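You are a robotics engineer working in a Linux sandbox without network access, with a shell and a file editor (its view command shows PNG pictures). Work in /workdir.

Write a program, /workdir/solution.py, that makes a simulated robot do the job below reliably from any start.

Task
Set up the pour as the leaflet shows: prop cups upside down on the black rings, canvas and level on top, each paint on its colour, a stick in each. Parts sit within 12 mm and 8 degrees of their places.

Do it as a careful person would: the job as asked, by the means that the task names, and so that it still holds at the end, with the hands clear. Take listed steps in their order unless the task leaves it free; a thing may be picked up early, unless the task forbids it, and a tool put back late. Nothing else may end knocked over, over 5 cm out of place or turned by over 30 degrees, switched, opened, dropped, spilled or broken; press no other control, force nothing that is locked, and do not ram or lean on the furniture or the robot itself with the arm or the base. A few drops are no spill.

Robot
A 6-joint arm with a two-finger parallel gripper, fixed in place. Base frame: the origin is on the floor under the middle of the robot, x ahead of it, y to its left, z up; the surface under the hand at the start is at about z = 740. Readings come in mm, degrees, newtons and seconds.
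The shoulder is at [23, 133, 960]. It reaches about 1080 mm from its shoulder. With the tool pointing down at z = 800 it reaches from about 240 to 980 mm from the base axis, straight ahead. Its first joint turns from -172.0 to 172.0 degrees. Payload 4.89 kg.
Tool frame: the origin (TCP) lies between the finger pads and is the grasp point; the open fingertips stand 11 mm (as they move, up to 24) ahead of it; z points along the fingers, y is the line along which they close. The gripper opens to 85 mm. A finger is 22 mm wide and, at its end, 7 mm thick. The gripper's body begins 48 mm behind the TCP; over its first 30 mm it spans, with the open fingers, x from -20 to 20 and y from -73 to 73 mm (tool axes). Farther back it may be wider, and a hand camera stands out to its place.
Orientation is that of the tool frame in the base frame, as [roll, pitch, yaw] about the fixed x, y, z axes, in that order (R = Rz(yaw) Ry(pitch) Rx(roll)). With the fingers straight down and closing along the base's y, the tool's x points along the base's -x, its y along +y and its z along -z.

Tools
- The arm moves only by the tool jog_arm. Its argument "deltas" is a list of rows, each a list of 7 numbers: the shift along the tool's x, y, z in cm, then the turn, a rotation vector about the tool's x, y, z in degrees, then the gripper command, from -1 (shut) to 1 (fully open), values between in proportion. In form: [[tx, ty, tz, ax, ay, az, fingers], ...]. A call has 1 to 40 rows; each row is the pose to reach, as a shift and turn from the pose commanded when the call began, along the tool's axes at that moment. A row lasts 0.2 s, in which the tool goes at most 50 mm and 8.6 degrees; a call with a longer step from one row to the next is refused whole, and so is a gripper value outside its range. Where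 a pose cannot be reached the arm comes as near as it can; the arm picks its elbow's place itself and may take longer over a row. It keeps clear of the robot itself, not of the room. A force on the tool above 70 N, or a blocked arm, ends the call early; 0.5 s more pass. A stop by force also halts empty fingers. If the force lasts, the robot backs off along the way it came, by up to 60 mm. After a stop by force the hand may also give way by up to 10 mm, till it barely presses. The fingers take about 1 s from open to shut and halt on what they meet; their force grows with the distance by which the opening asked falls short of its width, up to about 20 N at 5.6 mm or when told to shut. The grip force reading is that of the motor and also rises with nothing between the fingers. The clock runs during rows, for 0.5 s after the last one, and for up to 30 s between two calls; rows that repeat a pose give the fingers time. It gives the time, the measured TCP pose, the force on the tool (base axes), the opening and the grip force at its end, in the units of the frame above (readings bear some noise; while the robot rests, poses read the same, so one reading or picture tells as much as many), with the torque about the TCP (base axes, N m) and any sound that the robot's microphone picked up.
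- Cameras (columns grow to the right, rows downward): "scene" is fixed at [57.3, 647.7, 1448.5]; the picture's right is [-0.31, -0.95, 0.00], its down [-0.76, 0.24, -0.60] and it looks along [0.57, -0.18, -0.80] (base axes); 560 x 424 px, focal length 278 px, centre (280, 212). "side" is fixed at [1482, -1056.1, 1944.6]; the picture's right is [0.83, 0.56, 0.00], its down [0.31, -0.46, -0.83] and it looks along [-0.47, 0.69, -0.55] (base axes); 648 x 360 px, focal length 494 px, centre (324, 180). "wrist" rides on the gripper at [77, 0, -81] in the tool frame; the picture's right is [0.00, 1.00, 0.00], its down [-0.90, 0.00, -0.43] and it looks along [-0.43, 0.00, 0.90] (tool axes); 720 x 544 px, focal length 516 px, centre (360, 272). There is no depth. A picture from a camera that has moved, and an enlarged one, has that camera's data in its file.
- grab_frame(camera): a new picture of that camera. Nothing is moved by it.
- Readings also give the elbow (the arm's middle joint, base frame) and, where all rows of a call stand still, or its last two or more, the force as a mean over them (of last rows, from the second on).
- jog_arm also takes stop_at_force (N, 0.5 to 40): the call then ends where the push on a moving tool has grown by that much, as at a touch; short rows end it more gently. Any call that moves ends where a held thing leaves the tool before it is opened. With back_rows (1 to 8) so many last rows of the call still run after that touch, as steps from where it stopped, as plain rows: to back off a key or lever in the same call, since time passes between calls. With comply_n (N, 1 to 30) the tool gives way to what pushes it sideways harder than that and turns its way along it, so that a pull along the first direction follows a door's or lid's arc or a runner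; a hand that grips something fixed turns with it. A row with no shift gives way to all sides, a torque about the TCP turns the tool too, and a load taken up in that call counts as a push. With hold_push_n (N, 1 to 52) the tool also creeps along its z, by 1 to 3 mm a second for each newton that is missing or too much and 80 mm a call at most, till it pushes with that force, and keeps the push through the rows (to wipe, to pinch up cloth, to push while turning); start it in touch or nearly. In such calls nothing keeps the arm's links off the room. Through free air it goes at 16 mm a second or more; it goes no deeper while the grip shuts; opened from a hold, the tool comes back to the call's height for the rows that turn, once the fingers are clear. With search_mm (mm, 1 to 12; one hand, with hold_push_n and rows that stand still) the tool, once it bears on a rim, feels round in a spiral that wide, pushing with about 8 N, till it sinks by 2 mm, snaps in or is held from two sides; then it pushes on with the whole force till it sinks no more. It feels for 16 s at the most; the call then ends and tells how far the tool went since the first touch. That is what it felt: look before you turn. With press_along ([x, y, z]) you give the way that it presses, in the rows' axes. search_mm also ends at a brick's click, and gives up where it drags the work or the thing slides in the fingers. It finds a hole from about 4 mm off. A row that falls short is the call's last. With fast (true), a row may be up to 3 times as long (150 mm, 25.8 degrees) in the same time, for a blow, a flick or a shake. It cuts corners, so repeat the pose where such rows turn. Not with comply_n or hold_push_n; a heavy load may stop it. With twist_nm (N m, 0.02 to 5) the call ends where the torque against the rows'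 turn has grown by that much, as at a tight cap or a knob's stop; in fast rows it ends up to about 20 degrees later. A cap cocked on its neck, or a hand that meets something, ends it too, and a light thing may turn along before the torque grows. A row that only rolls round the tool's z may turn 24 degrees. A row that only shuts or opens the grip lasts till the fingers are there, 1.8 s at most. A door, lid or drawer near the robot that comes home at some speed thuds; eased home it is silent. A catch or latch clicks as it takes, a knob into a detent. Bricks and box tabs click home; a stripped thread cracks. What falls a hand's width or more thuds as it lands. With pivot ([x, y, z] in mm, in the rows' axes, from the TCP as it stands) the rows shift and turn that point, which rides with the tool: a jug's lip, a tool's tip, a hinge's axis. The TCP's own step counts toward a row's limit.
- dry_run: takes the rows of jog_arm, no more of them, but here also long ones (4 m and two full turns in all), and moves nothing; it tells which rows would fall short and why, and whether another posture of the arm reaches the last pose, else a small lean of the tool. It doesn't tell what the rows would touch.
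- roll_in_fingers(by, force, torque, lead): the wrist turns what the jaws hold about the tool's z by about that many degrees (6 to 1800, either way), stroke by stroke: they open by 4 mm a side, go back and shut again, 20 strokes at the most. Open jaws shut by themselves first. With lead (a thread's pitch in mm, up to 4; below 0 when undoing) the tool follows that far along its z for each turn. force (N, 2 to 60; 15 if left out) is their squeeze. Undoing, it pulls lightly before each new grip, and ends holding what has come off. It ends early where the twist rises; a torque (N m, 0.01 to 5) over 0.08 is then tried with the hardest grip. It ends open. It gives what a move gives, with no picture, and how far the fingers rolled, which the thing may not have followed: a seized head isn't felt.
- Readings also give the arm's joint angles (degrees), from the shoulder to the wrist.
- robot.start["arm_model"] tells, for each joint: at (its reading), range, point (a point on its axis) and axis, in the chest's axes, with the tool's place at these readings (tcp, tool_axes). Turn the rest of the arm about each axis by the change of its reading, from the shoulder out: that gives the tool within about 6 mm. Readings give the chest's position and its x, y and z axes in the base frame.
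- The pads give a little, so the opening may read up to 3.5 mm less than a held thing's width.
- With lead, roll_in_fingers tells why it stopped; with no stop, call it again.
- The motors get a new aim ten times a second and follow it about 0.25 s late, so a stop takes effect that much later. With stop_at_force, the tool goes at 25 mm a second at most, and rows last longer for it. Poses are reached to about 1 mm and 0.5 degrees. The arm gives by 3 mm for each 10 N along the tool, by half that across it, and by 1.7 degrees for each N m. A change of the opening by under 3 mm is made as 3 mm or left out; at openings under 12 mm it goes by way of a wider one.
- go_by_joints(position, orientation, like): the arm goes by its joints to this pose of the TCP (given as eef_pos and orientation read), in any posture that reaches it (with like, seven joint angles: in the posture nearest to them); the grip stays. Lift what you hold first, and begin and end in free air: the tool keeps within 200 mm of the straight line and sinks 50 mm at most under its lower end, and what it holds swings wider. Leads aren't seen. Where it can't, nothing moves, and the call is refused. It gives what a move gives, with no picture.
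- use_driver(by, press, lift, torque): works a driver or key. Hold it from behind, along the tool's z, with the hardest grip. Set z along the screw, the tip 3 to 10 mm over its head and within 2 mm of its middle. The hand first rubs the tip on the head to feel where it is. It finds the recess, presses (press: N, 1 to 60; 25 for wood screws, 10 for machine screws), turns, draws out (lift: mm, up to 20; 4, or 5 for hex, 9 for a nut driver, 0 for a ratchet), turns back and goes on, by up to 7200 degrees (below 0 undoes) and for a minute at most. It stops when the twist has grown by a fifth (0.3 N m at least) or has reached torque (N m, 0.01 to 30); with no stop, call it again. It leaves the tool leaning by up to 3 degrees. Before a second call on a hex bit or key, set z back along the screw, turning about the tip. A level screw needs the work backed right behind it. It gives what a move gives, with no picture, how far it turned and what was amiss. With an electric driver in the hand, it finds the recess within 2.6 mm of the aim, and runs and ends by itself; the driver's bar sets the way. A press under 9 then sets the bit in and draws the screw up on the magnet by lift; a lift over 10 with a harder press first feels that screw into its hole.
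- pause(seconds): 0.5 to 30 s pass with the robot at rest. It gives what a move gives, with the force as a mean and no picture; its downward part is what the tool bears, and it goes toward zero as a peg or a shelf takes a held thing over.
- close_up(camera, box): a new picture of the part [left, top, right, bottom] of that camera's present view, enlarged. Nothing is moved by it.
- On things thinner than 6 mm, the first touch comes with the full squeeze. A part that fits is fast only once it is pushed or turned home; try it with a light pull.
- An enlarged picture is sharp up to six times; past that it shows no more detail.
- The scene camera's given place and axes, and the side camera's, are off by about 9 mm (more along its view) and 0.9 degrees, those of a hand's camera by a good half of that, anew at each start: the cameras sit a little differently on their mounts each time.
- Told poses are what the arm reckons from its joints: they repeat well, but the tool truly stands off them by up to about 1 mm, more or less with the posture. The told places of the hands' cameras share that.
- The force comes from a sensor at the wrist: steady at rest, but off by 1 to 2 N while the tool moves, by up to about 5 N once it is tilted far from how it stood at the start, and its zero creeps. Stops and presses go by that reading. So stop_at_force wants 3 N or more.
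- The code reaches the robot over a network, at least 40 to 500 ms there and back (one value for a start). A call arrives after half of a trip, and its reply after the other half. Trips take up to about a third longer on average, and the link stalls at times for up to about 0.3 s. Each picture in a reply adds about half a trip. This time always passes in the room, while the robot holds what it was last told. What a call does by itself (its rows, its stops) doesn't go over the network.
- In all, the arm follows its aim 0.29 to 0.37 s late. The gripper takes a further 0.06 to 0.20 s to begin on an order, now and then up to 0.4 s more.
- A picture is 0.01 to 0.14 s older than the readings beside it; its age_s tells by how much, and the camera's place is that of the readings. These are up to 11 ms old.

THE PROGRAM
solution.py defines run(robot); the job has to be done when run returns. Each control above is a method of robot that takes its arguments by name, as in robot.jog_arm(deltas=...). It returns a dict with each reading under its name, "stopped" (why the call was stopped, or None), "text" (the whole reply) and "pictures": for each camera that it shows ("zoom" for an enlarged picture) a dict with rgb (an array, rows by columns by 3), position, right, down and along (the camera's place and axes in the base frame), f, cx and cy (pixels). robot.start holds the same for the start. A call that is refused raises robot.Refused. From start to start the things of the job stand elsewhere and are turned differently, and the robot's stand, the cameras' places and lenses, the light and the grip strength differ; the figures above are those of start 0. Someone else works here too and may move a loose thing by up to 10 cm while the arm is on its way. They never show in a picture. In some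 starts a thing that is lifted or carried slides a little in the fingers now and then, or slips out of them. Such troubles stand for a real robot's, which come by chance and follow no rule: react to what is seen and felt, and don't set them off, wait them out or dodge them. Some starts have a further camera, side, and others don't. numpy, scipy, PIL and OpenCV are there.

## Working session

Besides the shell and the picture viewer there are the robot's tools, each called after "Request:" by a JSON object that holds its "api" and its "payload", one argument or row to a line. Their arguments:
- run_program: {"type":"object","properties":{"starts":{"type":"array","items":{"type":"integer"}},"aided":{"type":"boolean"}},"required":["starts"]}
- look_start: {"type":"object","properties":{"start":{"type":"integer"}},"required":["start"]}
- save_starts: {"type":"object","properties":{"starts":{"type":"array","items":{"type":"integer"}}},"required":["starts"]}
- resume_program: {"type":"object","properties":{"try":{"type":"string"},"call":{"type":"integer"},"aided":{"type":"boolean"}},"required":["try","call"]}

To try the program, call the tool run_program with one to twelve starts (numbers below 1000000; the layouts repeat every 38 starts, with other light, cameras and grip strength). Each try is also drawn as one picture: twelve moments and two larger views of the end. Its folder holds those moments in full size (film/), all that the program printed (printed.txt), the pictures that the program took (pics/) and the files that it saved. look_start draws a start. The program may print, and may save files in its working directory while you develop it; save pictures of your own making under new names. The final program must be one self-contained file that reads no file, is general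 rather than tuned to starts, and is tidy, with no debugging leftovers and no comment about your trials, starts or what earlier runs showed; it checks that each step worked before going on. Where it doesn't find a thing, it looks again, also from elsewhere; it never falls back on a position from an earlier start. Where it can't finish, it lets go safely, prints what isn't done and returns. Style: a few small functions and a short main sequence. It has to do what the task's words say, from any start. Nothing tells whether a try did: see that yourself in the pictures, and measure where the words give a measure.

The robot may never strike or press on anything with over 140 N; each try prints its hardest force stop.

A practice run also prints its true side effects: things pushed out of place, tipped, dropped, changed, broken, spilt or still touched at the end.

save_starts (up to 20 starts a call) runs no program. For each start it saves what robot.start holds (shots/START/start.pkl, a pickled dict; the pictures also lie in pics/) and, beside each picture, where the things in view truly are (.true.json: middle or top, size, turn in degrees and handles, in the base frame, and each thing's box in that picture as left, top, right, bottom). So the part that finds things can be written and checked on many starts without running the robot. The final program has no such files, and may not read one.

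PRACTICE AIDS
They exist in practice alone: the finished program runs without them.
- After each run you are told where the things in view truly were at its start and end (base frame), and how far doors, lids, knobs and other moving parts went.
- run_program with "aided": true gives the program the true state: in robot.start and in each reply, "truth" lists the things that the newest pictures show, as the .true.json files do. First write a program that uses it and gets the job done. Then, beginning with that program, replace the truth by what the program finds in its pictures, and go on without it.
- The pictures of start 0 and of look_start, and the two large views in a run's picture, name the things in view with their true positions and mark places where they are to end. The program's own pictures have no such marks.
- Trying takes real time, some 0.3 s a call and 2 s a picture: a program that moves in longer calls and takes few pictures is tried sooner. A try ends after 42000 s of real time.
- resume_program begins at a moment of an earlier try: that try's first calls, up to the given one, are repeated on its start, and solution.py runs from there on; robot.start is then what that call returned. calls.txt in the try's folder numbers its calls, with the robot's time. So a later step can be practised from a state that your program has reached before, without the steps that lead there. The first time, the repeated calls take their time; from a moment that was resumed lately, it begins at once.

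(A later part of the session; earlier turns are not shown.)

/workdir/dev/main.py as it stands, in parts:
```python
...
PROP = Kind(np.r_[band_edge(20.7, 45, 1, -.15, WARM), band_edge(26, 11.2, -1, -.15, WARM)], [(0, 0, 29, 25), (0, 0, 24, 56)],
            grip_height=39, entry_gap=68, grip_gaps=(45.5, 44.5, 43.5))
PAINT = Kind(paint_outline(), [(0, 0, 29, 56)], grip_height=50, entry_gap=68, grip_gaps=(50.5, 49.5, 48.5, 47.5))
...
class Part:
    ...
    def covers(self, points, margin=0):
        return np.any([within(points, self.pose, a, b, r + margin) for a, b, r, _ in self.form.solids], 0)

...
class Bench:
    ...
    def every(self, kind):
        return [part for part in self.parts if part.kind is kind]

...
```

```bash
cd /workdir && sed -n 400,780p dev/main.py
```

```text
    def grip(self, gap):
        """Sets the opening, easing onto a soft thing, and waits until the fingers are still."""
        if 0 < gap < self.gap:
            self.robot.jog_arm(deltas=self.rows([(self.p, self.R, step) for step in np.linspace(gap + 12, gap, 25)]))
        self.gap = gap
        self.note(self.robot.jog_arm(deltas=self.rows([(self.p, self.R, gap)])))
        still = 0
        for _ in range(12):
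            before = self.reply['finger_gap']
            self.note(self.robot.pause(seconds=.5))
            still = still + 1 if abs(self.reply['finger_gap'] - before) < .7 else 0
            if still == 2:
                break

    def holds(self, width=None):
        if width:
            return abs(self.reply['finger_gap'] - width) < 4
        if not self.gap:
            return self.reply['finger_gap'] > 1.2
        return self.reply['grasp_force'] > .45 or self.robot.pause(seconds=.5)['grasp_force'] > .45

    def swing(self, *postures):
        for joints in postures:
            p, turn = self.forward(joints)[:2]
            self.note(self.robot.go_by_joints(position=p.tolist(), like=joints.tolist(),
                                              orientation=Rotation.from_matrix(turn).as_euler('xyz', degrees=True).tolist()))


# ---------------------------------------------------------------- the bench

@dataclass(eq=False)
class Part:
    name: str
    kind: Kind
    pose: np.ndarray
    tracked: bool = True
    toppled: bool = False

    @property
    def form(self):
        return TOPPLED[self.kind][0] if self.toppled else self.kind

    def covers(self, points, margin=0):
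        return np.any([within(points, self.pose, a, b, r + margin) for a, b, r, _ in self.form.solids], 0)

    def sits_at(self, goal, tolerance=5):
        turned = abs(wrap(self.pose[3] - goal[3], self.form.symmetry)) if self.form.symmetry else 0
        return apart(self.pose, goal) < tolerance and abs(self.pose[2] - goal[2]) < 6 and turned < tolerance * .7


class Bench:
    """What stands where, kept up to date from pictures, and moves that keep clear of it."""
    CELL, CORNER, MIDDLE = 3, -300, np.array([520., 480, TABLE])

    def __init__(self, robot):
        self.arm, self.parts, self.mount, self.tray = Arm(robot), [], np.zeros(6), None
        self.places, self.spot_hues, self.full_slots = {}, None, list(SLOTS)

    def every(self, kind):
        return [part for part in self.parts if part.kind is kind]

    def goal(self, part):
        """Where a part belongs: the parts of a kind take that kind's places in their order."""
        return riding(self.tray.pose, self.places[part.kind][self.every(part.kind).index(part)])

    def match_colour(self, cup, views):
        """Gives a paint the spot that is nearest in hue to its band, in exchange for the spot it had."""
        hues = band_hues(views, cup.pose)
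        if len(hues) > 8:
            i, j = map(self.parts.index, (cup, self.every(PAINT)[abs(self.spot_hues - np.median(hues)).argmin()]))
            self.parts[i], self.parts[j] = self.parts[j], self.parts[i]

    def place_is_taken(self, part):
        return any(other.covers(self.goal(part), 27) for other in self.every(part.kind) if other is not part)

    def in_place(self, part, tolerance):
        return not part.toppled and part.sits_at(self.goal(part), tolerance)

    def sticks(self):
        return [Part('stick', STICK, riding(holder.pose, slot)) for holder in self.every(HOLDER) for slot in self.full_slots]

    def photo(self):
        return View(self.arm.robot.grab_frame(camera='wrist')['pictures']['wrist'], self.arm.gap, self.mount)

    def ground(self, point):
        """The height of the surface on which a thing at this point would stand."""
        if any(canvas.covers(point) and canvas.pose[2] == PROP_TOP for canvas in self.every(CANVAS)):
            return CANVAS_TOP
        return TRAY_FLOOR if self.tray.covers(point) else TABLE

    def bare_spot_behind(self, view, point):
        behind = view.eye + (point - view.eye) * (TRAY_FLOOR - view.eye[2]) / (point[2] - view.eye[2])
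        return any(apart(behind, spot) < 22 and match(SPOT.outline, [view], np.r_[spot, 0], 5) > .68
                   for spot in placed(SPOTS, self.tray.pose))

    def look_alike(self, part, views, pose):
        """Whether something else may pass for the part at this pose: the tray's rim, a bare spot or another thing."""
        if part.kind is CANVAS:
            return abs(wrap(pose[3] - part.pose[3], 180)) > 45
        others = [other for other in self.parts if other is not part and other.kind in (part.kind, LEVEL, HOLDER, BLOCK)]
        return (part.kind is PAINT and any(self.bare_spot_behind(view, pose[:3] + 35 * UP) for view in views)
                or any(other.covers(pose, 20 if part.kind in TOPPLED else 0) for other in others))

    def sight(self, part, forms, views, centre, radius, least):
        """Adopts the best match for a part in these forms, if it beats the least score; returns its score, or 0."""
        found = [(score, form, pose) for form in forms for pose, score in form.search(views, centre, radius, 12)]
        for score, form, pose in sorted(found, key=lambda triple: -triple[0]):
            if score > least and not self.look_alike(part, views, pose):
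                part.pose = np.r_[at(pose, self.ground(pose) if part.kind.grip_height else pose[2]), pose[3]]
                part.toppled = form.slant > 0
                return score
        return 0

    def relocate(self, part, views, centre, radius, seen=0):
        """Searches for a part, a cup that does not plainly stand also toppled or tilted; tells whether it is seen."""
        seen = self.sight(part, [part.kind], views, centre, radius, max(SURE + .05, seen + .1)) or seen
        if part.kind not in TOPPLED or seen > PLAIN:
            return seen > 0
        if seen:
            self.sight(part, TOPPLED[part.kind], views, centre, radius, seen + .1)
            return True
        forms = TOPPLED[part.kind] + PERCHED[part.kind]
        return self.sight(part, forms, views, centre, radius, PLAIN if len(views) == 1 else SURE) > 0

    def track(self, part, view):
        """Updates the pose of a part that the view should show; tells whether it was seen."""
        if view.shows(placed(part.form.outline[:, :3], part.pose)).mean() < .7:
            return False
        pose, score = part.form.refine([view], part.pose, 4)
        if score < SURE or self.look_alike(part, [view], pose):
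            return self.relocate(part, [view], part.pose, 130)
        part.pose = pose
        return self.relocate(part, [view], pose, 130, score)

    def look(self):
        view = self.photo()
        return view, [part for part in self.parts if part.tracked and self.track(part, view)]

    def inspect(self, point, distance, turn=0):
        """Looks at a point from that far away, with the camera turned that much from the robot's side."""
        for lean in (0, 12, 24, 36):
            R = down(bearing(point) + turn, lean)
            p = point[:3] - R.apply(np.array([-.43, 0, .9]) * distance + (77, 0, -81))
            if self.arm.reaches(p, R):
                self.travel(p, bearing(point) + turn, lean, OPEN)
                break
        return self.look()

    def overlook(self, points, distance):
        """Looks at the middle of some points, square to the tray."""
        middle = np.mean(points, 0)[:3] + 30 * UP
        return self.inspect(middle, distance, self.away() - bearing(middle))

    def sweep(self, *arcs):
        """Pictures of the table, taken on (radius, z, lean, spacing) arcs above everything on it."""
        views = []
        for radius, z, lean, spacing in arcs:
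            for azimuth in sorted(range(-4, 82, spacing), reverse=bearing(self.arm.p) > 40):
                self.travel(at(unit(azimuth) * radius, z), azimuth, lean, OPEN)
                views.append(self.photo())
        return views

    def seek(self, part):
        """Finds a part from further back, from either side, in these views together, or anywhere on the table."""
        views = []
        for distance, turn in ((330, 0), (400, 60), (400, -60)):
            view, seen = self.inspect(part.pose, distance, turn)
            views.append(view)
            if part in seen or self.relocate(part, [view], part.pose, 300):
                return
        if not (self.relocate(part, views, part.pose, 300)
                or self.relocate(part, self.sweep(NEAR_ARC, MIDDLE_ARC), at(part.pose, TABLE), 800)):
            raise Unfinished(f'the {part.name} cannot be found')

    def face(self, part):
        """Looks squarely at an oblong part, or else seeks it; returns the view."""
        for _ in range(TRIES):
            view, seen = self.inspect(part.pose, 340, self.away(part.pose) - bearing(part.pose))
            if part in seen:
                return view
            self.seek(part)
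        raise Unfinished(f'the {part.name} cannot be made out')

    def heights(self, margin, *without):
        """A function that gives the top of whatever stands within the margin of each point."""
        steps = np.arange(self.CORNER, 1300, self.CELL)
        cells = np.stack(np.meshgrid(steps, steps, indexing='ij'), -1)
        tops = np.full(cells.shape[:2], float(TABLE))
        for part in self.parts + self.sticks():
            for a, b, rounding, height in part.form.solids if part not in without else ():
                tops = np.maximum(tops, within(cells, part.pose, a, b, rounding + margin) * (part.pose[2] + height))

        def top(points):
            cell = np.clip(np.rint((points[..., :2] - self.CORNER) / self.CELL), 0, len(steps) - 1).astype(int)
            return tops[cell[..., 0], cell[..., 1]]
        return top

    def stances(self, part, pose, headings, leans, margins=MARGINS):
        """Each (heading, lean) in which the open hand fits around a part at this pose, the roomiest and plainest first."""
        shape, now = hand_shape(part.kind.entry_gap), bearing(self.arm.R.apply(Y)) - 90
        options = sorted(product(headings, leans), key=lambda pair: 6 * abs(pair[1]) + .5 * abs(wrap(pair[0] - now))
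                         + .6 * abs(wrap(pair[0] - bearing(pose))))
        for margin in margins:
            top = self.heights(margin, part, self.tray)
            for heading, lean in options:
                R = down(heading, lean)
                p = grip_point(part, pose, R)
                points = p + R.apply(shape)
                if (points[:, 2] > top(points) + 2).all() and self.arm.reaches(p, R) and self.arm.reaches(above(p), R):
                    yield heading, lean

    def travel(self, goal, heading, lean, gap, load=None):
        """Goes to a pose over or around what is in the way; a load stays as low as it safely can."""
        arm, start = self.arm, self.arm.p
        heading_now = bearing(arm.R.apply(Y)) - 90
        lean_now = np.degrees(np.arcsin(arm.R.apply(UP) @ unit(heading_now)))
        ends = [bearing(p) - 15 + wrap(h - bearing(p) + 15) for p, h in ((start, heading_now), (goal, heading))]
        count = int(max(apart(start, goal) / 18, abs(ends[1] - ends[0]) / 6, abs(lean - lean_now) / 6)) + 3
        progress = np.linspace(0, 1, count) ** 2
        if np.hypot(*goal[:2]) > np.hypot(*start[:2]):
            progress = 1 - progress[::-1]
        turns = [down(ends[0] + t * (ends[1] - ends[0]), lean_now + t * (lean - lean_now)) for t in progress]
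        shape = hand_shape(max(gap, arm.gap))
        if load:
            a, b, rounding, height = load.form.solids[0]
            underside = oblong(a, b, 0)[0] if a else circle(rounding, 0)[0]
            shape = np.r_[shape, arm.R.inv().apply(placed(np.r_[underside, underside + height * UP], load.pose) - start)]
        for route in self.routes(start, goal, np.array([R.apply(shape) for R in turns]), load):
            if all(arm.reaches(p, R) for p, R in zip(route[1:], turns[1:])):
                arrived = arm.follow([(route[0], arm.R, arm.gap)] + [(p, R, gap) for p, R in zip(route, turns)])
                if arrived or load and not arm.holds():
                    return arrived
                break
        raise Unfinished('the way is blocked')

    def routes(self, start, goal, swept, load):
        """Ways on which the swept points pass over everything, the roomiest and then the shortest and lowest first."""
        for margin in (12, 5, 0):
            top, plans = self.heights(margin, load), []
            for corners in self.detours(start, goal, 7 if load else 3):
                route = along([start, *corners, goal], len(swept))
                needed = (top(route[:, None] + swept) - swept[..., 2]).max(1) + 14
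                route[:, 2] = np.max([route[:, 2], needed, np.r_[needed[1:], 0], np.r_[0, needed[:-1]]], 0)
                length = np.linalg.norm(np.diff(np.r_[[start], route, [goal]], axis=0), axis=1).sum()
                plans.append((length * (1 + (route[:, 2] - start[2]).mean() / 20 if load else 1), route))
            yield from (route for _, route in sorted(plans, key=lambda plan: plan[0])[:60])

    def detours(self, start, goal, choices):
        """Corners to go by: none, or two that stay over the table."""
        yield []
        side, way = unit(bearing(goal - start) + 90), goal - start
        offsets = np.linspace(-25, 25, 2 * choices + 1) * choices
        for (t, u), a, b in product(((.05, .95), (.3, .7)), offsets, offsets):
            corners = [start + way * t + side * a, start + way * u + side * b]
            if not self.tray or all(map(self.over_table, corners)):
                yield corners

    def over_table(self, point):
        return (point - self.tray.pose[:3]) @ unit(self.away()) > -120

    def free_places(self, part):
        """Places around the tray with nothing but this part near them, the nearest to it and to the robot first."""
        top, around = self.heights(50, part), np.r_[oblong(290, 200, 0)[0], oblong(350, 260, 0)[0]]
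        places = [at(p, TABLE) for p in placed(around, self.tray.pose) if self.over_table(p) and top(p) == TABLE]
        return sorted(places, key=lambda p: apart(p, part.pose) + np.hypot(*p[:2]))

    def headings(self, kind, pose):
        """The headings in which the jaws are square to a thing."""
        return pose[3] + np.array([0, 180]) if kind.symmetry else self.away() + np.arange(0, 360, 7.5)

    def away(self, pose=None):
        """The heading across the tray, or another oblong, that points away from the robot."""
        pose = self.tray.pose if pose is None else pose
        return bearing(pose) + wrap(pose[3] + 90 - bearing(pose), 180)


def grip_point(part, pose, R):
    return at(pose, pose[2] + part.form.grip_height - 10) - R.apply(UP) * 10


def above(p):
    return at(p, max(HOVER, p[2] + 40))


# ---------------------------------------------------------------- finding everything

def find_tray(bench, views):
    """Finds the tray and calibrates the camera on its marks."""
    guesses = [np.r_[pose[:3] - unit(pose[3] + turn) * SPOTS[:, 0].mean(), pose[3] + turn]
               for pose, _ in PALETTE.search(views, at(bench.MIDDLE, TRAY_FLOOR), 600, 3) for turn in (0, 180)]
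    tray = max(guesses, key=lambda guess: len(mark_sightings(views, guess)))
    for turn in (80, -80):
        heading = bench.away(tray) + turn
        bench.travel(at(tray[:3] - unit(heading) * 110, 1060), heading, 0, OPEN)
        views.append(bench.photo())
    bench.mount, tray = calibrate(views, tray)
    bench.tray = Part('tray', TRAY, tray)
    bench.parts.append(bench.tray)


WANTED = (('canvas', CANVAS, BLOCK_TOP, 1), ('prop cup', PROP, TABLE, 4), ('paint cup', PAINT, TABLE, 4),
          ('level', LEVEL, TABLE, 1), ('stick holder', HOLDER, TABLE, 1), ('leaflet', LEAFLET, TABLE, 1))


def find_parts(bench, views):
    """Adds the parts that the views show to the bench; returns the names of those still missing."""
    for name, kind, z, count in WANTED:
        if len(bench.every(kind)) < count:
            margin = 120 if kind is LEAFLET else 10

            def free(places):
                return ~np.any([part.covers(places, margin) for part in bench.parts], 0)
            for pose, score in kind.search(views, at(bench.MIDDLE, z), 720, 2 * count + 4, free):
                if score > SURE and free(pose) and len(bench.every(kind)) < count:
                    bench.parts.append(Part(name, kind, pose, kind is not LEAFLET))
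    return [name for name, kind, _, count in WANTED if len(bench.every(kind)) < count]


def assign_places(bench, views):
    """Each paint gets the spot of its colour; the nearest props, needing the least lean, get the tightest rings."""
    tray, canvas = bench.tray.pose, bench.every(CANVAS)[0].pose
    bench.places = {PROP: sorted(RINGS, key=lambda ring: apart(riding(tray, ring), canvas)), PAINT: SPOTS,
                    CANVAS: [at(RINGS.mean(0), PROP_TOP - TRAY_FLOOR)], LEVEL: [at(RINGS.mean(0), CANVAS_TOP - TRAY_FLOOR)]}
    bench.parts.sort(key=lambda part: np.hypot(*part.pose[:2]))
    bench.spot_hues = np.array([np.nanmedian([view.sample(spot + circle(12, 0)[0], HUE) for view in views])
                                for spot in placed(SPOTS, tray)])
    for cup in bench.every(PAINT):
        bench.match_colour(cup, views)


def survey(bench):
    """Finds all parts and where each of them belongs."""
    bench.arm.move(at(bench.arm.p, max(bench.arm.p[2], 1060)), gap=OPEN)
    views = bench.sweep(NEAR_ARC, MIDDLE_ARC)
    find_tray(bench, views)
    if find_parts(bench, views):
        views += bench.sweep(FAR_ARC)
        missing = find_parts(bench, views)
        if missing:
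            raise Unfinished(f"there is no sight of the {', '.join(missing)}")
    bench.parts.append(Part('block', BLOCK, bench.every(CANVAS)[0].pose - (0, 0, 40, 0), False))
    assign_places(bench, views)


# ---------------------------------------------------------------- cups and level

def grips(bench, part, pose, margins=MARGINS):
    """Each (heading, lean) in which the hand can take a part at this pose.

    Where the hand cannot come square to an oblong thing it comes askew, and the jaws turn the thing into line.
    """
    for skew in (0, 10, -10, 20, -20) if part.form.symmetry else (0,):
        yield from bench.stances(part, pose, bench.headings(part.form, pose) + skew, range(-40, 49, 8), margins)


def plan_direct(bench, part, pose, margins):
    """A plan, if there is one, that takes a part from this pose to its goal, where it arrives upright.

    A plan is the hand's (heading, lean) when it grips, the same when it lets go, and the pose of a stopover or None.
    """
    goal = bench.goal(part)
    at_goal = cache(lambda lean: next(bench.stances(part, goal, bench.headings(part.kind, goal), [lean]), None))
    for heading, lean in grips(bench, part, pose, margins):
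        upright = lean + part.form.slant * np.sign(unit(heading) @ unit(pose[3]))
        if abs(upright) <= 52 and at_goal(upright):
            return (heading, lean), at_goal(upright), None


def plan_stopover(bench, part):
    """A plan, if there is one, that lays a part at a free place, from which there is a roomy direct plan."""
    for heading, lean in islice(grips(bench, part, part.pose), 1):
        for place, turn in product(bench.free_places(part), (180, 135, 225, 90, 270)):
            stop = np.r_[place, bearing(place) + turn]
            last = next(bench.stances(part, stop, [heading + stop[3] - part.pose[3]], [lean]), None)
            if last and plan_direct(bench, part, stop, [18]):
                return (heading, lean), last, stop


def hover(bench, part, aside=False):
    """Brings the open hand over a part until a last look finds all as planned; returns the plan, if there is one.
```

```bash
cd /workdir && sed -n 780,1140p dev/main.py
```

```text
    """Brings the open hand over a part until a last look finds all as planned; returns the plan, if there is one.

    A cup that is tilted toward the camera shows poorly from close by; it is enough to find it there twice from afar.
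    """
    confirmed = False
    for _ in range(2 * TRIES):
        form, goal, expected = part.form, bench.goal(part), {other: other.pose.copy() for other in bench.parts}
        margins = MARGINS[:2] if part.toppled else MARGINS
        plan = not aside and plan_direct(bench, part, part.pose, margins) or plan_stopover(bench, part)
        if not plan:
            return None
        (heading, lean), last, stop = plan
        p = above(grip_point(part, part.pose, down(heading, lean)))
        bench.travel(p, heading, lean / 2 if part.toppled and stop is None else lean, max(form.entry_gap, 60))
        bench.arm.move(p)
        view, seen = bench.look()
        if part not in seen and not confirmed:
            bench.seek(part)
            confirmed = part.sits_at(expected[part], 10)
            continue
        if part.form is PAINT and part in seen:
            bench.match_colour(part, [view])
        if part.form is form and apart(goal, bench.goal(part)) < 5 and all(other.sits_at(expected[other]) for other in seen):
            return (heading + (wrap(part.pose[3] - expected[part][3], 180) if form.symmetry else 0), lean), last, stop
    raise Unfinished(f'the {part.name} cannot be approached')


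def take(arm, part, R):
    """Grips a part from above, a thin cup only until it is plainly felt; tells whether it is held."""
    p = grip_point(part, part.pose, R)
    arm.move(at(p, arm.p[2]), R, part.kind.entry_gap)
    if not arm.move(p, step=10, stop_at_force=5):
        return False
    for gap in part.form.grip_gaps:
        arm.grip(gap)
        if arm.reply['grasp_force'] > 1.1:
            break
    return arm.holds()


def let_go(arm, gap):
    arm.grip(gap)
    arm.move(above(arm.p), step=15)


def carry(bench, part, first, last, stop):
    """Carries the held part to its stopover, or else its goal, and sets it down; tells whether it is at its goal."""
    arm, target = bench.arm, bench.goal(part) if stop is None else stop
    p, part.pose[3] = grip_point(part, target, down(*last)), first[0]
    bench.travel(p + 14 * UP, *last, arm.gap, part)
    part.toppled = part.toppled and stop is not None
    if not arm.holds():
        part.pose[:3] = at(arm.p, bench.ground(arm.p))
        return False
    arm.move(p + 14 * UP, step=15)
    arm.move(p - UP, step=1.5, stop_at_force=3)
    part.pose = target
    return stop is None


def shift(bench, part, first, last, stop):
    """Moves a part as planned; tells whether it came to its goal, and otherwise finds where it is."""
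    arrived = take(bench.arm, part, down(*first)) and carry(bench, part, first, last, stop)
    let_go(bench.arm, part.kind.entry_gap)
    if not arrived:
        bench.seek(part)
    return arrived


def make_room(bench, part):
    """Sets aside a cup that keeps the hand from a part."""
    cups = [cup for cup in bench.every(PROP) + bench.every(PAINT) if cup.tracked and cup is not part and part.covers(cup.pose, 70)]
    for cup in sorted(cups, key=lambda cup: apart(cup.pose, part.pose)):
        plan = hover(bench, cup, aside=True)
        if plan:
            return shift(bench, cup, *plan)
    raise Unfinished(f'there is no room for the hand at the {part.name}')


def put(bench, part):
    """Looks over the way and brings a cup or the level to its place, until a close look finds it there."""
    arrived = False
    for _ in range(2 * TRIES):
        if not arrived:
            bench.overlook([part.pose, bench.goal(part)], 400)
        plan = hover(bench, part)
        if bench.in_place(part, 5) or bench.place_is_taken(part):
            return
        arrived = shift(bench, part, *plan) if plan else make_room(bench, part)
    raise Unfinished(f'the {part.name} does not stay in its place')


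def misplaced(bench, parts, tolerance):
    """Looks at the places of these parts from above; returns the parts that are not there."""
    view, seen = bench.overlook([bench.goal(part) for part in parts], 340)
    for part in parts:
        if part not in seen and not bench.track(part, view):
            bench.seek(part)
    return [part for part in parts if not bench.in_place(part, tolerance)]


def put_all(bench, kind):
    """Puts the parts of a kind in their places, until one look finds them all there."""
    parts = left = bench.every(kind)
    for _ in range(TRIES):
        for part in left:
            put(bench, part)
        left = misplaced(bench, parts, 7)
        if not left:
            return
    raise Unfinished(f'the {left[0].name} does not stay in its place')


# ---------------------------------------------------------------- canvas

def overhang(bench, canvas):
    """How far the canvas lies to the left of its block's middle."""
    return (canvas.pose - bench.every(BLOCK)[0].pose)[:3] @ unit(bench.away(canvas.pose) + 90)


def slide_canvas(bench):
    """Pushes the canvas along its block, off the tray and far enough for a finger to pass under it."""
    arm, canvas = bench.arm, bench.every(CANVAS)[0]
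    for _ in range(TRIES):
        bench.face(canvas)
        if overhang(bench, canvas) > 17:
            return
        heading = bench.away(canvas.pose) + 90
        touch = at(canvas.pose[:3] - unit(heading) * 112.5, BLOCK_TOP + 15)
        bench.travel(at(touch - unit(heading) * 10, HOVER), heading, 0, OPEN)
        if arm.move(touch - unit(heading) * 10, step=10, stop_at_force=5):
            arm.move(touch + unit(heading) * (22 - overhang(bench, canvas)), step=4, stop_at_force=10)
            canvas.pose[:2] += (arm.p - touch)[:2]
            arm.move(arm.p - unit(heading) * 6)
        arm.move(at(arm.p, HOVER))
    raise Unfinished('the canvas does not slide on its block')


def jaws(bench, pose, offset, skew, tilt, lift, gap, depth=24):
    """The hand on the canvas's near edge, which rests on the lower pad, lifted by so much."""
    heading = bench.away(pose)
    R = down(heading, 90 - tilt) * Rotation.from_euler('ZY', [90, skew], degrees=True)
    rest = pose[:3] - unit(heading) * 76 + unit(heading + 90) * offset + UP * lift
    return rest + R.apply([0, gap / 2, depth - fingertip(gap)]), R, gap


def plan_canvas_grip(bench, canvas, goal):
    """A place on the near edge, beside the block, and the least skew with which the arm gets there."""
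    for skew in range(0, 41, 5):
        offset = 54 - overhang(bench, canvas) + skew / 4 if canvas.pose[2] < PROP_TOP else 0
        poses = [jaws(bench, pose, offset, skew, 8, lift, OPEN, depth)
                 for pose in (canvas.pose, goal) for lift, depth in ((90, -30), (-3, -30), (-3, 24), (60, 24))]
        if all(bench.arm.reaches(p, R, HAND_LEVEL) for p, R, _ in poses) and bench.arm.can_follow(poses):
            return offset, skew
    raise Unfinished('the canvas is out of reach')


def take_canvas(bench, pose, grip):
    """Slides the hand over the canvas's near edge and shuts it while rising; tells whether the canvas is held."""
    arm, (front, R, _) = bench.arm, jaws(bench, pose, *grip, 8, -3, OPEN, -20)
    if not (arm.follow([(at(front, 910), R, OPEN), (front, R, OPEN)], 25)
            and arm.follow([jaws(bench, pose, *grip, 8, -3, OPEN)], 8, stop_at_force=6)):
        return False
    arm.follow([jaws(bench, pose, *grip, 8, min(20, 2.3 * k - 3), OPEN - 5 * k) for k in range(1, 14)])
    arm.move(jaws(bench, pose, *grip, 8, 20, 17)[0], gap=0)
    arm.grip(0)
    return arm.holds(17)


def carry_canvas(bench, canvas, goal):
    """Lays the canvas on the props with a level hand, and backs out."""
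    arm, grip = bench.arm, plan_canvas_grip(bench, canvas, goal)
    if take_canvas(bench, canvas.pose, grip):
        over_props, R, _ = jaws(bench, goal, *grip, 5, 45, 17, 22)
        if arm.move(at(arm.p, 850), step=10) and arm.move(over_props, R, step=20, turn=4) and arm.holds():
            arm.move(over_props - 24 * UP, step=10)
            arm.move(over_props - 33 * UP, step=1, stop_at_force=3)
        elif arm.holds():
            raise Unfinished('the way is blocked')
        canvas.pose = min(canvas.pose, goal.copy(), key=lambda pose: apart(pose, arm.p))
    if not arm.gap:
        arm.follow([(arm.p + UP * max(0, k - 8), arm.R, 17 + 4 * k) for k in range(1, 12)])
    arm.move(arm.p - arm.R.apply(UP) * 45, step=10)
    p, turn = arm.forward(HAND_LEVEL)[:2]
    arm.follow([(at(arm.p, 880), arm.R, arm.gap), (p, Rotation.from_matrix(turn), OPEN)])


def lay_canvas(bench):
    arm, canvas, halfway = bench.arm, bench.every(CANVAS)[0], .6 * HAND_DOWN + .4 * HAND_LEVEL
    for _ in range(TRIES):
        if canvas.pose[2] == BLOCK_TOP:
            slide_canvas(bench)
        for hidden in bench.every(PROP) + [bench.tray]:
            hidden.tracked = False
        bench.travel(at(unit(55) * 520, 1120), 55, 0, OPEN)
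        arm.swing(halfway, HAND_LEVEL)
        carry_canvas(bench, canvas, bench.goal(canvas))
        arm.swing(halfway, HAND_DOWN)
        bench.face(canvas)
        if bench.in_place(canvas, 7):
            canvas.tracked = False
            return
    raise Unfinished('the canvas does not lie square on the props')


# ---------------------------------------------------------------- sticks

def draw_stick(bench, cup):
    """Draws the next stick out of the holder; returns it and the hand's lean against it, if it is held."""
    arm, holder = bench.arm, bench.every(HOLDER)[0]
    bench.full_slots.sort(key=lambda slot: apart(riding(holder.pose, slot), bench.tray.pose))
    stick, heading = bench.sticks()[0], bench.away(holder.pose)
    lean = next((lean for lean in range(8, 41, 4) if arm.reaches(at(stick.pose, 925), down(heading, lean))
                 and arm.reaches(at(cup.pose[:3] + 30 * unit(bench.away()), 900), down(bench.away(), lean - 20))), 40)
    p = above(grip_point(stick, stick.pose, down(heading, lean)))
    bench.travel(p, heading, lean, 50)
    arm.move(p)
    stick.pose, score = STICK.search([bench.look()[0]], stick.pose, 9, 1)[0]
    if score > SURE and take(arm, stick, arm.R) and arm.holds(10) and arm.move(arm.p + UP * 45, step=10):
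        stick.pose[2] += 45
        del bench.full_slots[0]
        return stick, lean


def count_sticks(bench):
    holder = bench.every(HOLDER)[0]
    view = bench.face(holder)
    bench.full_slots = [slot for slot in SLOTS if STICK.search([view], riding(holder.pose, slot), 6, 1)[0][1] > SURE]


def find_fallen_stick(bench, places):
    """The two ends of a stick near one of these places that is neither in the holder nor set in a cup."""
    tops = ([stick.pose[:3] + 114 * UP for stick in bench.sticks()]
            + [placed(stick_ends(54), stick.pose)[1] for stick in bench.every(STIRRER)])
    for place in places:
        views = [bench.inspect(at(place, TABLE), 380, turn)[0] for turn in (70, 0, -70)]
        found = [(score, placed(stick_ends(pitch), pose)) for pitch, kind in FALLEN.items()
                 for pose, score in kind.search(views, at(place, TABLE + 2), 140, 4)]
        for score, ends in sorted(found, key=lambda pair: -pair[0]):
            if score > .48 and all(np.linalg.norm(ends[1] - top) > 22 for top in tops):
                return ends
    raise Unfinished('a stick that fell cannot be found')


def pinches(bench, ends):
    """Each way to pinch a fallen stick near an end, so that a hand leaning by at most 52 degrees holds it upright."""
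    for length, (foot, top) in product((104, 84), (ends[::1], ends[::-1])):
        axis = (top - foot) / 114
        spot, slant = foot + axis * length, np.degrees(np.arccos(axis[2]))
        leans = [lean for lean in range(-48, 41, 8) if 0 <= lean + slant <= 52]
        grip = Part('stick', STICK, np.r_[at(spot, max(spot[2], 763)) - 102 * UP, 0])
        for heading, lean in islice(bench.stances(grip, grip.pose, [bearing(axis)], leans), 1):
            yield foot, at(spot, max(spot[2], 754)) - 10 * down(heading, lean).apply(UP), heading, lean, slant


def pick_up_stick(bench, ends, choice):
    """Pinches a fallen stick; returns it and the hand's lean against it, if it is held."""
    arm, ways = bench.arm, list(pinches(bench, ends))
    if not ways:
        raise Unfinished('a stick that fell is out of reach')
    foot, p, heading, lean, slant = ways[choice % len(ways)]
    bench.travel(above(p), heading, lean, STICK.entry_gap)
    arm.move(above(p))
    if arm.move(p + 16 * UP, step=10, stop_at_force=5):
        for gap in (15, 7, 0):
            arm.move(p, step=1.5, stop_at_force=4)
            arm.grip(gap)
        if arm.holds():
            return Part('stick', STICK, np.r_[foot, 0]), lean + slant


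def stand_stick(bench, stick, lean, cup):
    """Lowers the held stick into a cup and leans it on the rim; tells whether it is seen there."""
    arm, heading, across = bench.arm, bench.away(), unit(bench.tray.pose[3] + 90)
    foot, sense = arm.R.inv().apply(stick.pose[:3] - arm.p), np.sign(across @ unit(heading))

    def holding(rise, tilt):
        R = down(heading, min(lean - sense * tilt, 56))
        return cup.pose[:3] + UP * (3 + rise) - 11 * across - R.apply(foot), R, 0

    if not bench.travel(holding(68, 0)[0], heading, lean, 0, stick):
        return False
    arm.follow([holding(68, 0), holding(14, 0)], 15)
    arm.follow([holding(14 - 2 * k, 5 * k) for k in range(1, 5)])
    arm.follow([holding(0, 20)], 1, stop_at_force=3)
    arm.grip(30)
    arm.move(arm.p + UP * 40, gap=60, step=15)
    expected = riding(np.r_[cup.pose[:3], bench.tray.pose[3]], 22 * Y)
    for look in (bench.look, partial(bench.inspect, cup.pose, 330)):
        pose, score = STIRRER.search([look()[0]], expected, 12)[0]
        if score > SURE:
            bench.parts.append(Part('stick', STIRRER, pose, False))
            return True
    return False


def add_stick(bench, cup):
    """Gets a stick into the cup: a fallen one if there is any, else the next from the holder."""
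    places = [cup.pose, bench.every(HOLDER)[0].pose]
    for attempt in range(TRIES + 2):
        if len(bench.full_slots) + len(bench.every(STIRRER)) < len(SLOTS):
            held = pick_up_stick(bench, find_fallen_stick(bench, places), attempt - 1)
        else:
            held = draw_stick(bench, cup)
        if held and stand_stick(bench, *held, cup):
            return
        places.insert(0, bench.arm.p)
        let_go(bench.arm, STICK.entry_gap)
        count_sticks(bench)
    raise Unfinished('a stick does not stay in its cup')


def add_sticks(bench):
    for cup in bench.every(PAINT):
        add_stick(bench, cup)


# ---------------------------------------------------------------- the job

def look_over(bench):
    """A last look at the canvas and the level, and at the paints with their sticks."""
    wrong = misplaced(bench, bench.every(CANVAS) + bench.every(LEVEL), 11) + misplaced(bench, bench.every(PAINT), 11)
    view = bench.photo()
    wrong += [stick for stick in bench.every(STIRRER) if STIRRER.search([view], stick.pose, 6, 1)[0][1] < SURE]
    if wrong:
        raise Unfinished(f"these are out of place: {', '.join(part.name for part in wrong)}")


def withdraw(arm):
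    """Sets down whatever is still held and takes the hand clear."""
    if arm.gap < 55 and arm.holds():
        arm.move(at(arm.p, TABLE + 25), step=5, stop_at_force=3)
        arm.grip(arm.reply['finger_gap'] + 20)
    arm.move(arm.p - arm.R.apply(UP) * 50, step=15)
    arm.move(at(arm.p * .9, max(arm.p[2], 1000)))


STEPS = {'finding the parts': survey,
         'making room at the rings': slide_canvas,
         'props on the rings': partial(put_all, kind=PROP),
         'canvas on the props': lay_canvas,
         'level on the canvas': partial(put_all, kind=LEVEL),
         'paints on their colours': partial(put_all, kind=PAINT),
         'a stick in each paint': add_sticks,
         'last look': look_over}


def run(robot):
    bench, to_do = Bench(robot), list(STEPS)
    try:
        for name, step in STEPS.items():
            step(bench)
            to_do.remove(name)
        print('The pour is set up.')
    except (Unfinished, robot.Refused) as trouble:
        print(f"Stopped because {trouble}. Not done: {'; '.join(to_do)}.")
    withdraw(bench.arm)
```

```bash
cd /workdir && python - <<'E'
p='dev/main.py'
s=open(p).read()
old="""    cups = [cup for cup in bench.every(PROP) + bench.every(PAINT) if cup.tracked and cup is not part and part.covers(cup.pose, 70)]
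"""
new="""    cups = [cup for cup in bench.every(PROP) + bench.every(PAINT)
            if cup.tracked and cup is not part and part.covers(cup.pose, 70)]
"""
assert s.count(old)==1
open(p,'w').write(s.replace(old,new))
E
awk '{ if (length($0)>128) print FILENAME": "FNR": "length($0) }' dev/main.py
cp dev/main.py dev/main_v056.py; cp dev/main.py solution.py; python -m py_compile solution.py && echo ok; md5sum solution.py; cat dev/fakeall.sh; nproc
```

```text
ok
90bddc5474e7fbbc82d31056cf1099f7  solution.py
cd /workdir; export OMP_NUM_THREADS=1 OPENBLAS_NUM_THREADS=1 MALLOC_TRIM_THRESHOLD_=1000000000 MALLOC_MMAP_THRESHOLD_=1000000000
(python dev/fake.py $(seq $1 2 $2) > /tmp/a.txt 2>&1 &  python dev/fake.py $(seq $(($1+1)) 2 $2) > /tmp/b.txt 2>&1; wait); cat /tmp/a.txt /tmp/b.txt | sort -n > /tmp/fake_$1.txt; wc -l < /tmp/fake_$1.txt; grep -E "FAIL|short|Error" /tmp/fake_$1.txt | cut -c1-220
2
```

```bash
cd /workdir && time bash dev/fakeall.sh 0 37
```

```text
38
real	8m0.515s
user	15m40.656s
sys	0m0.840s
```

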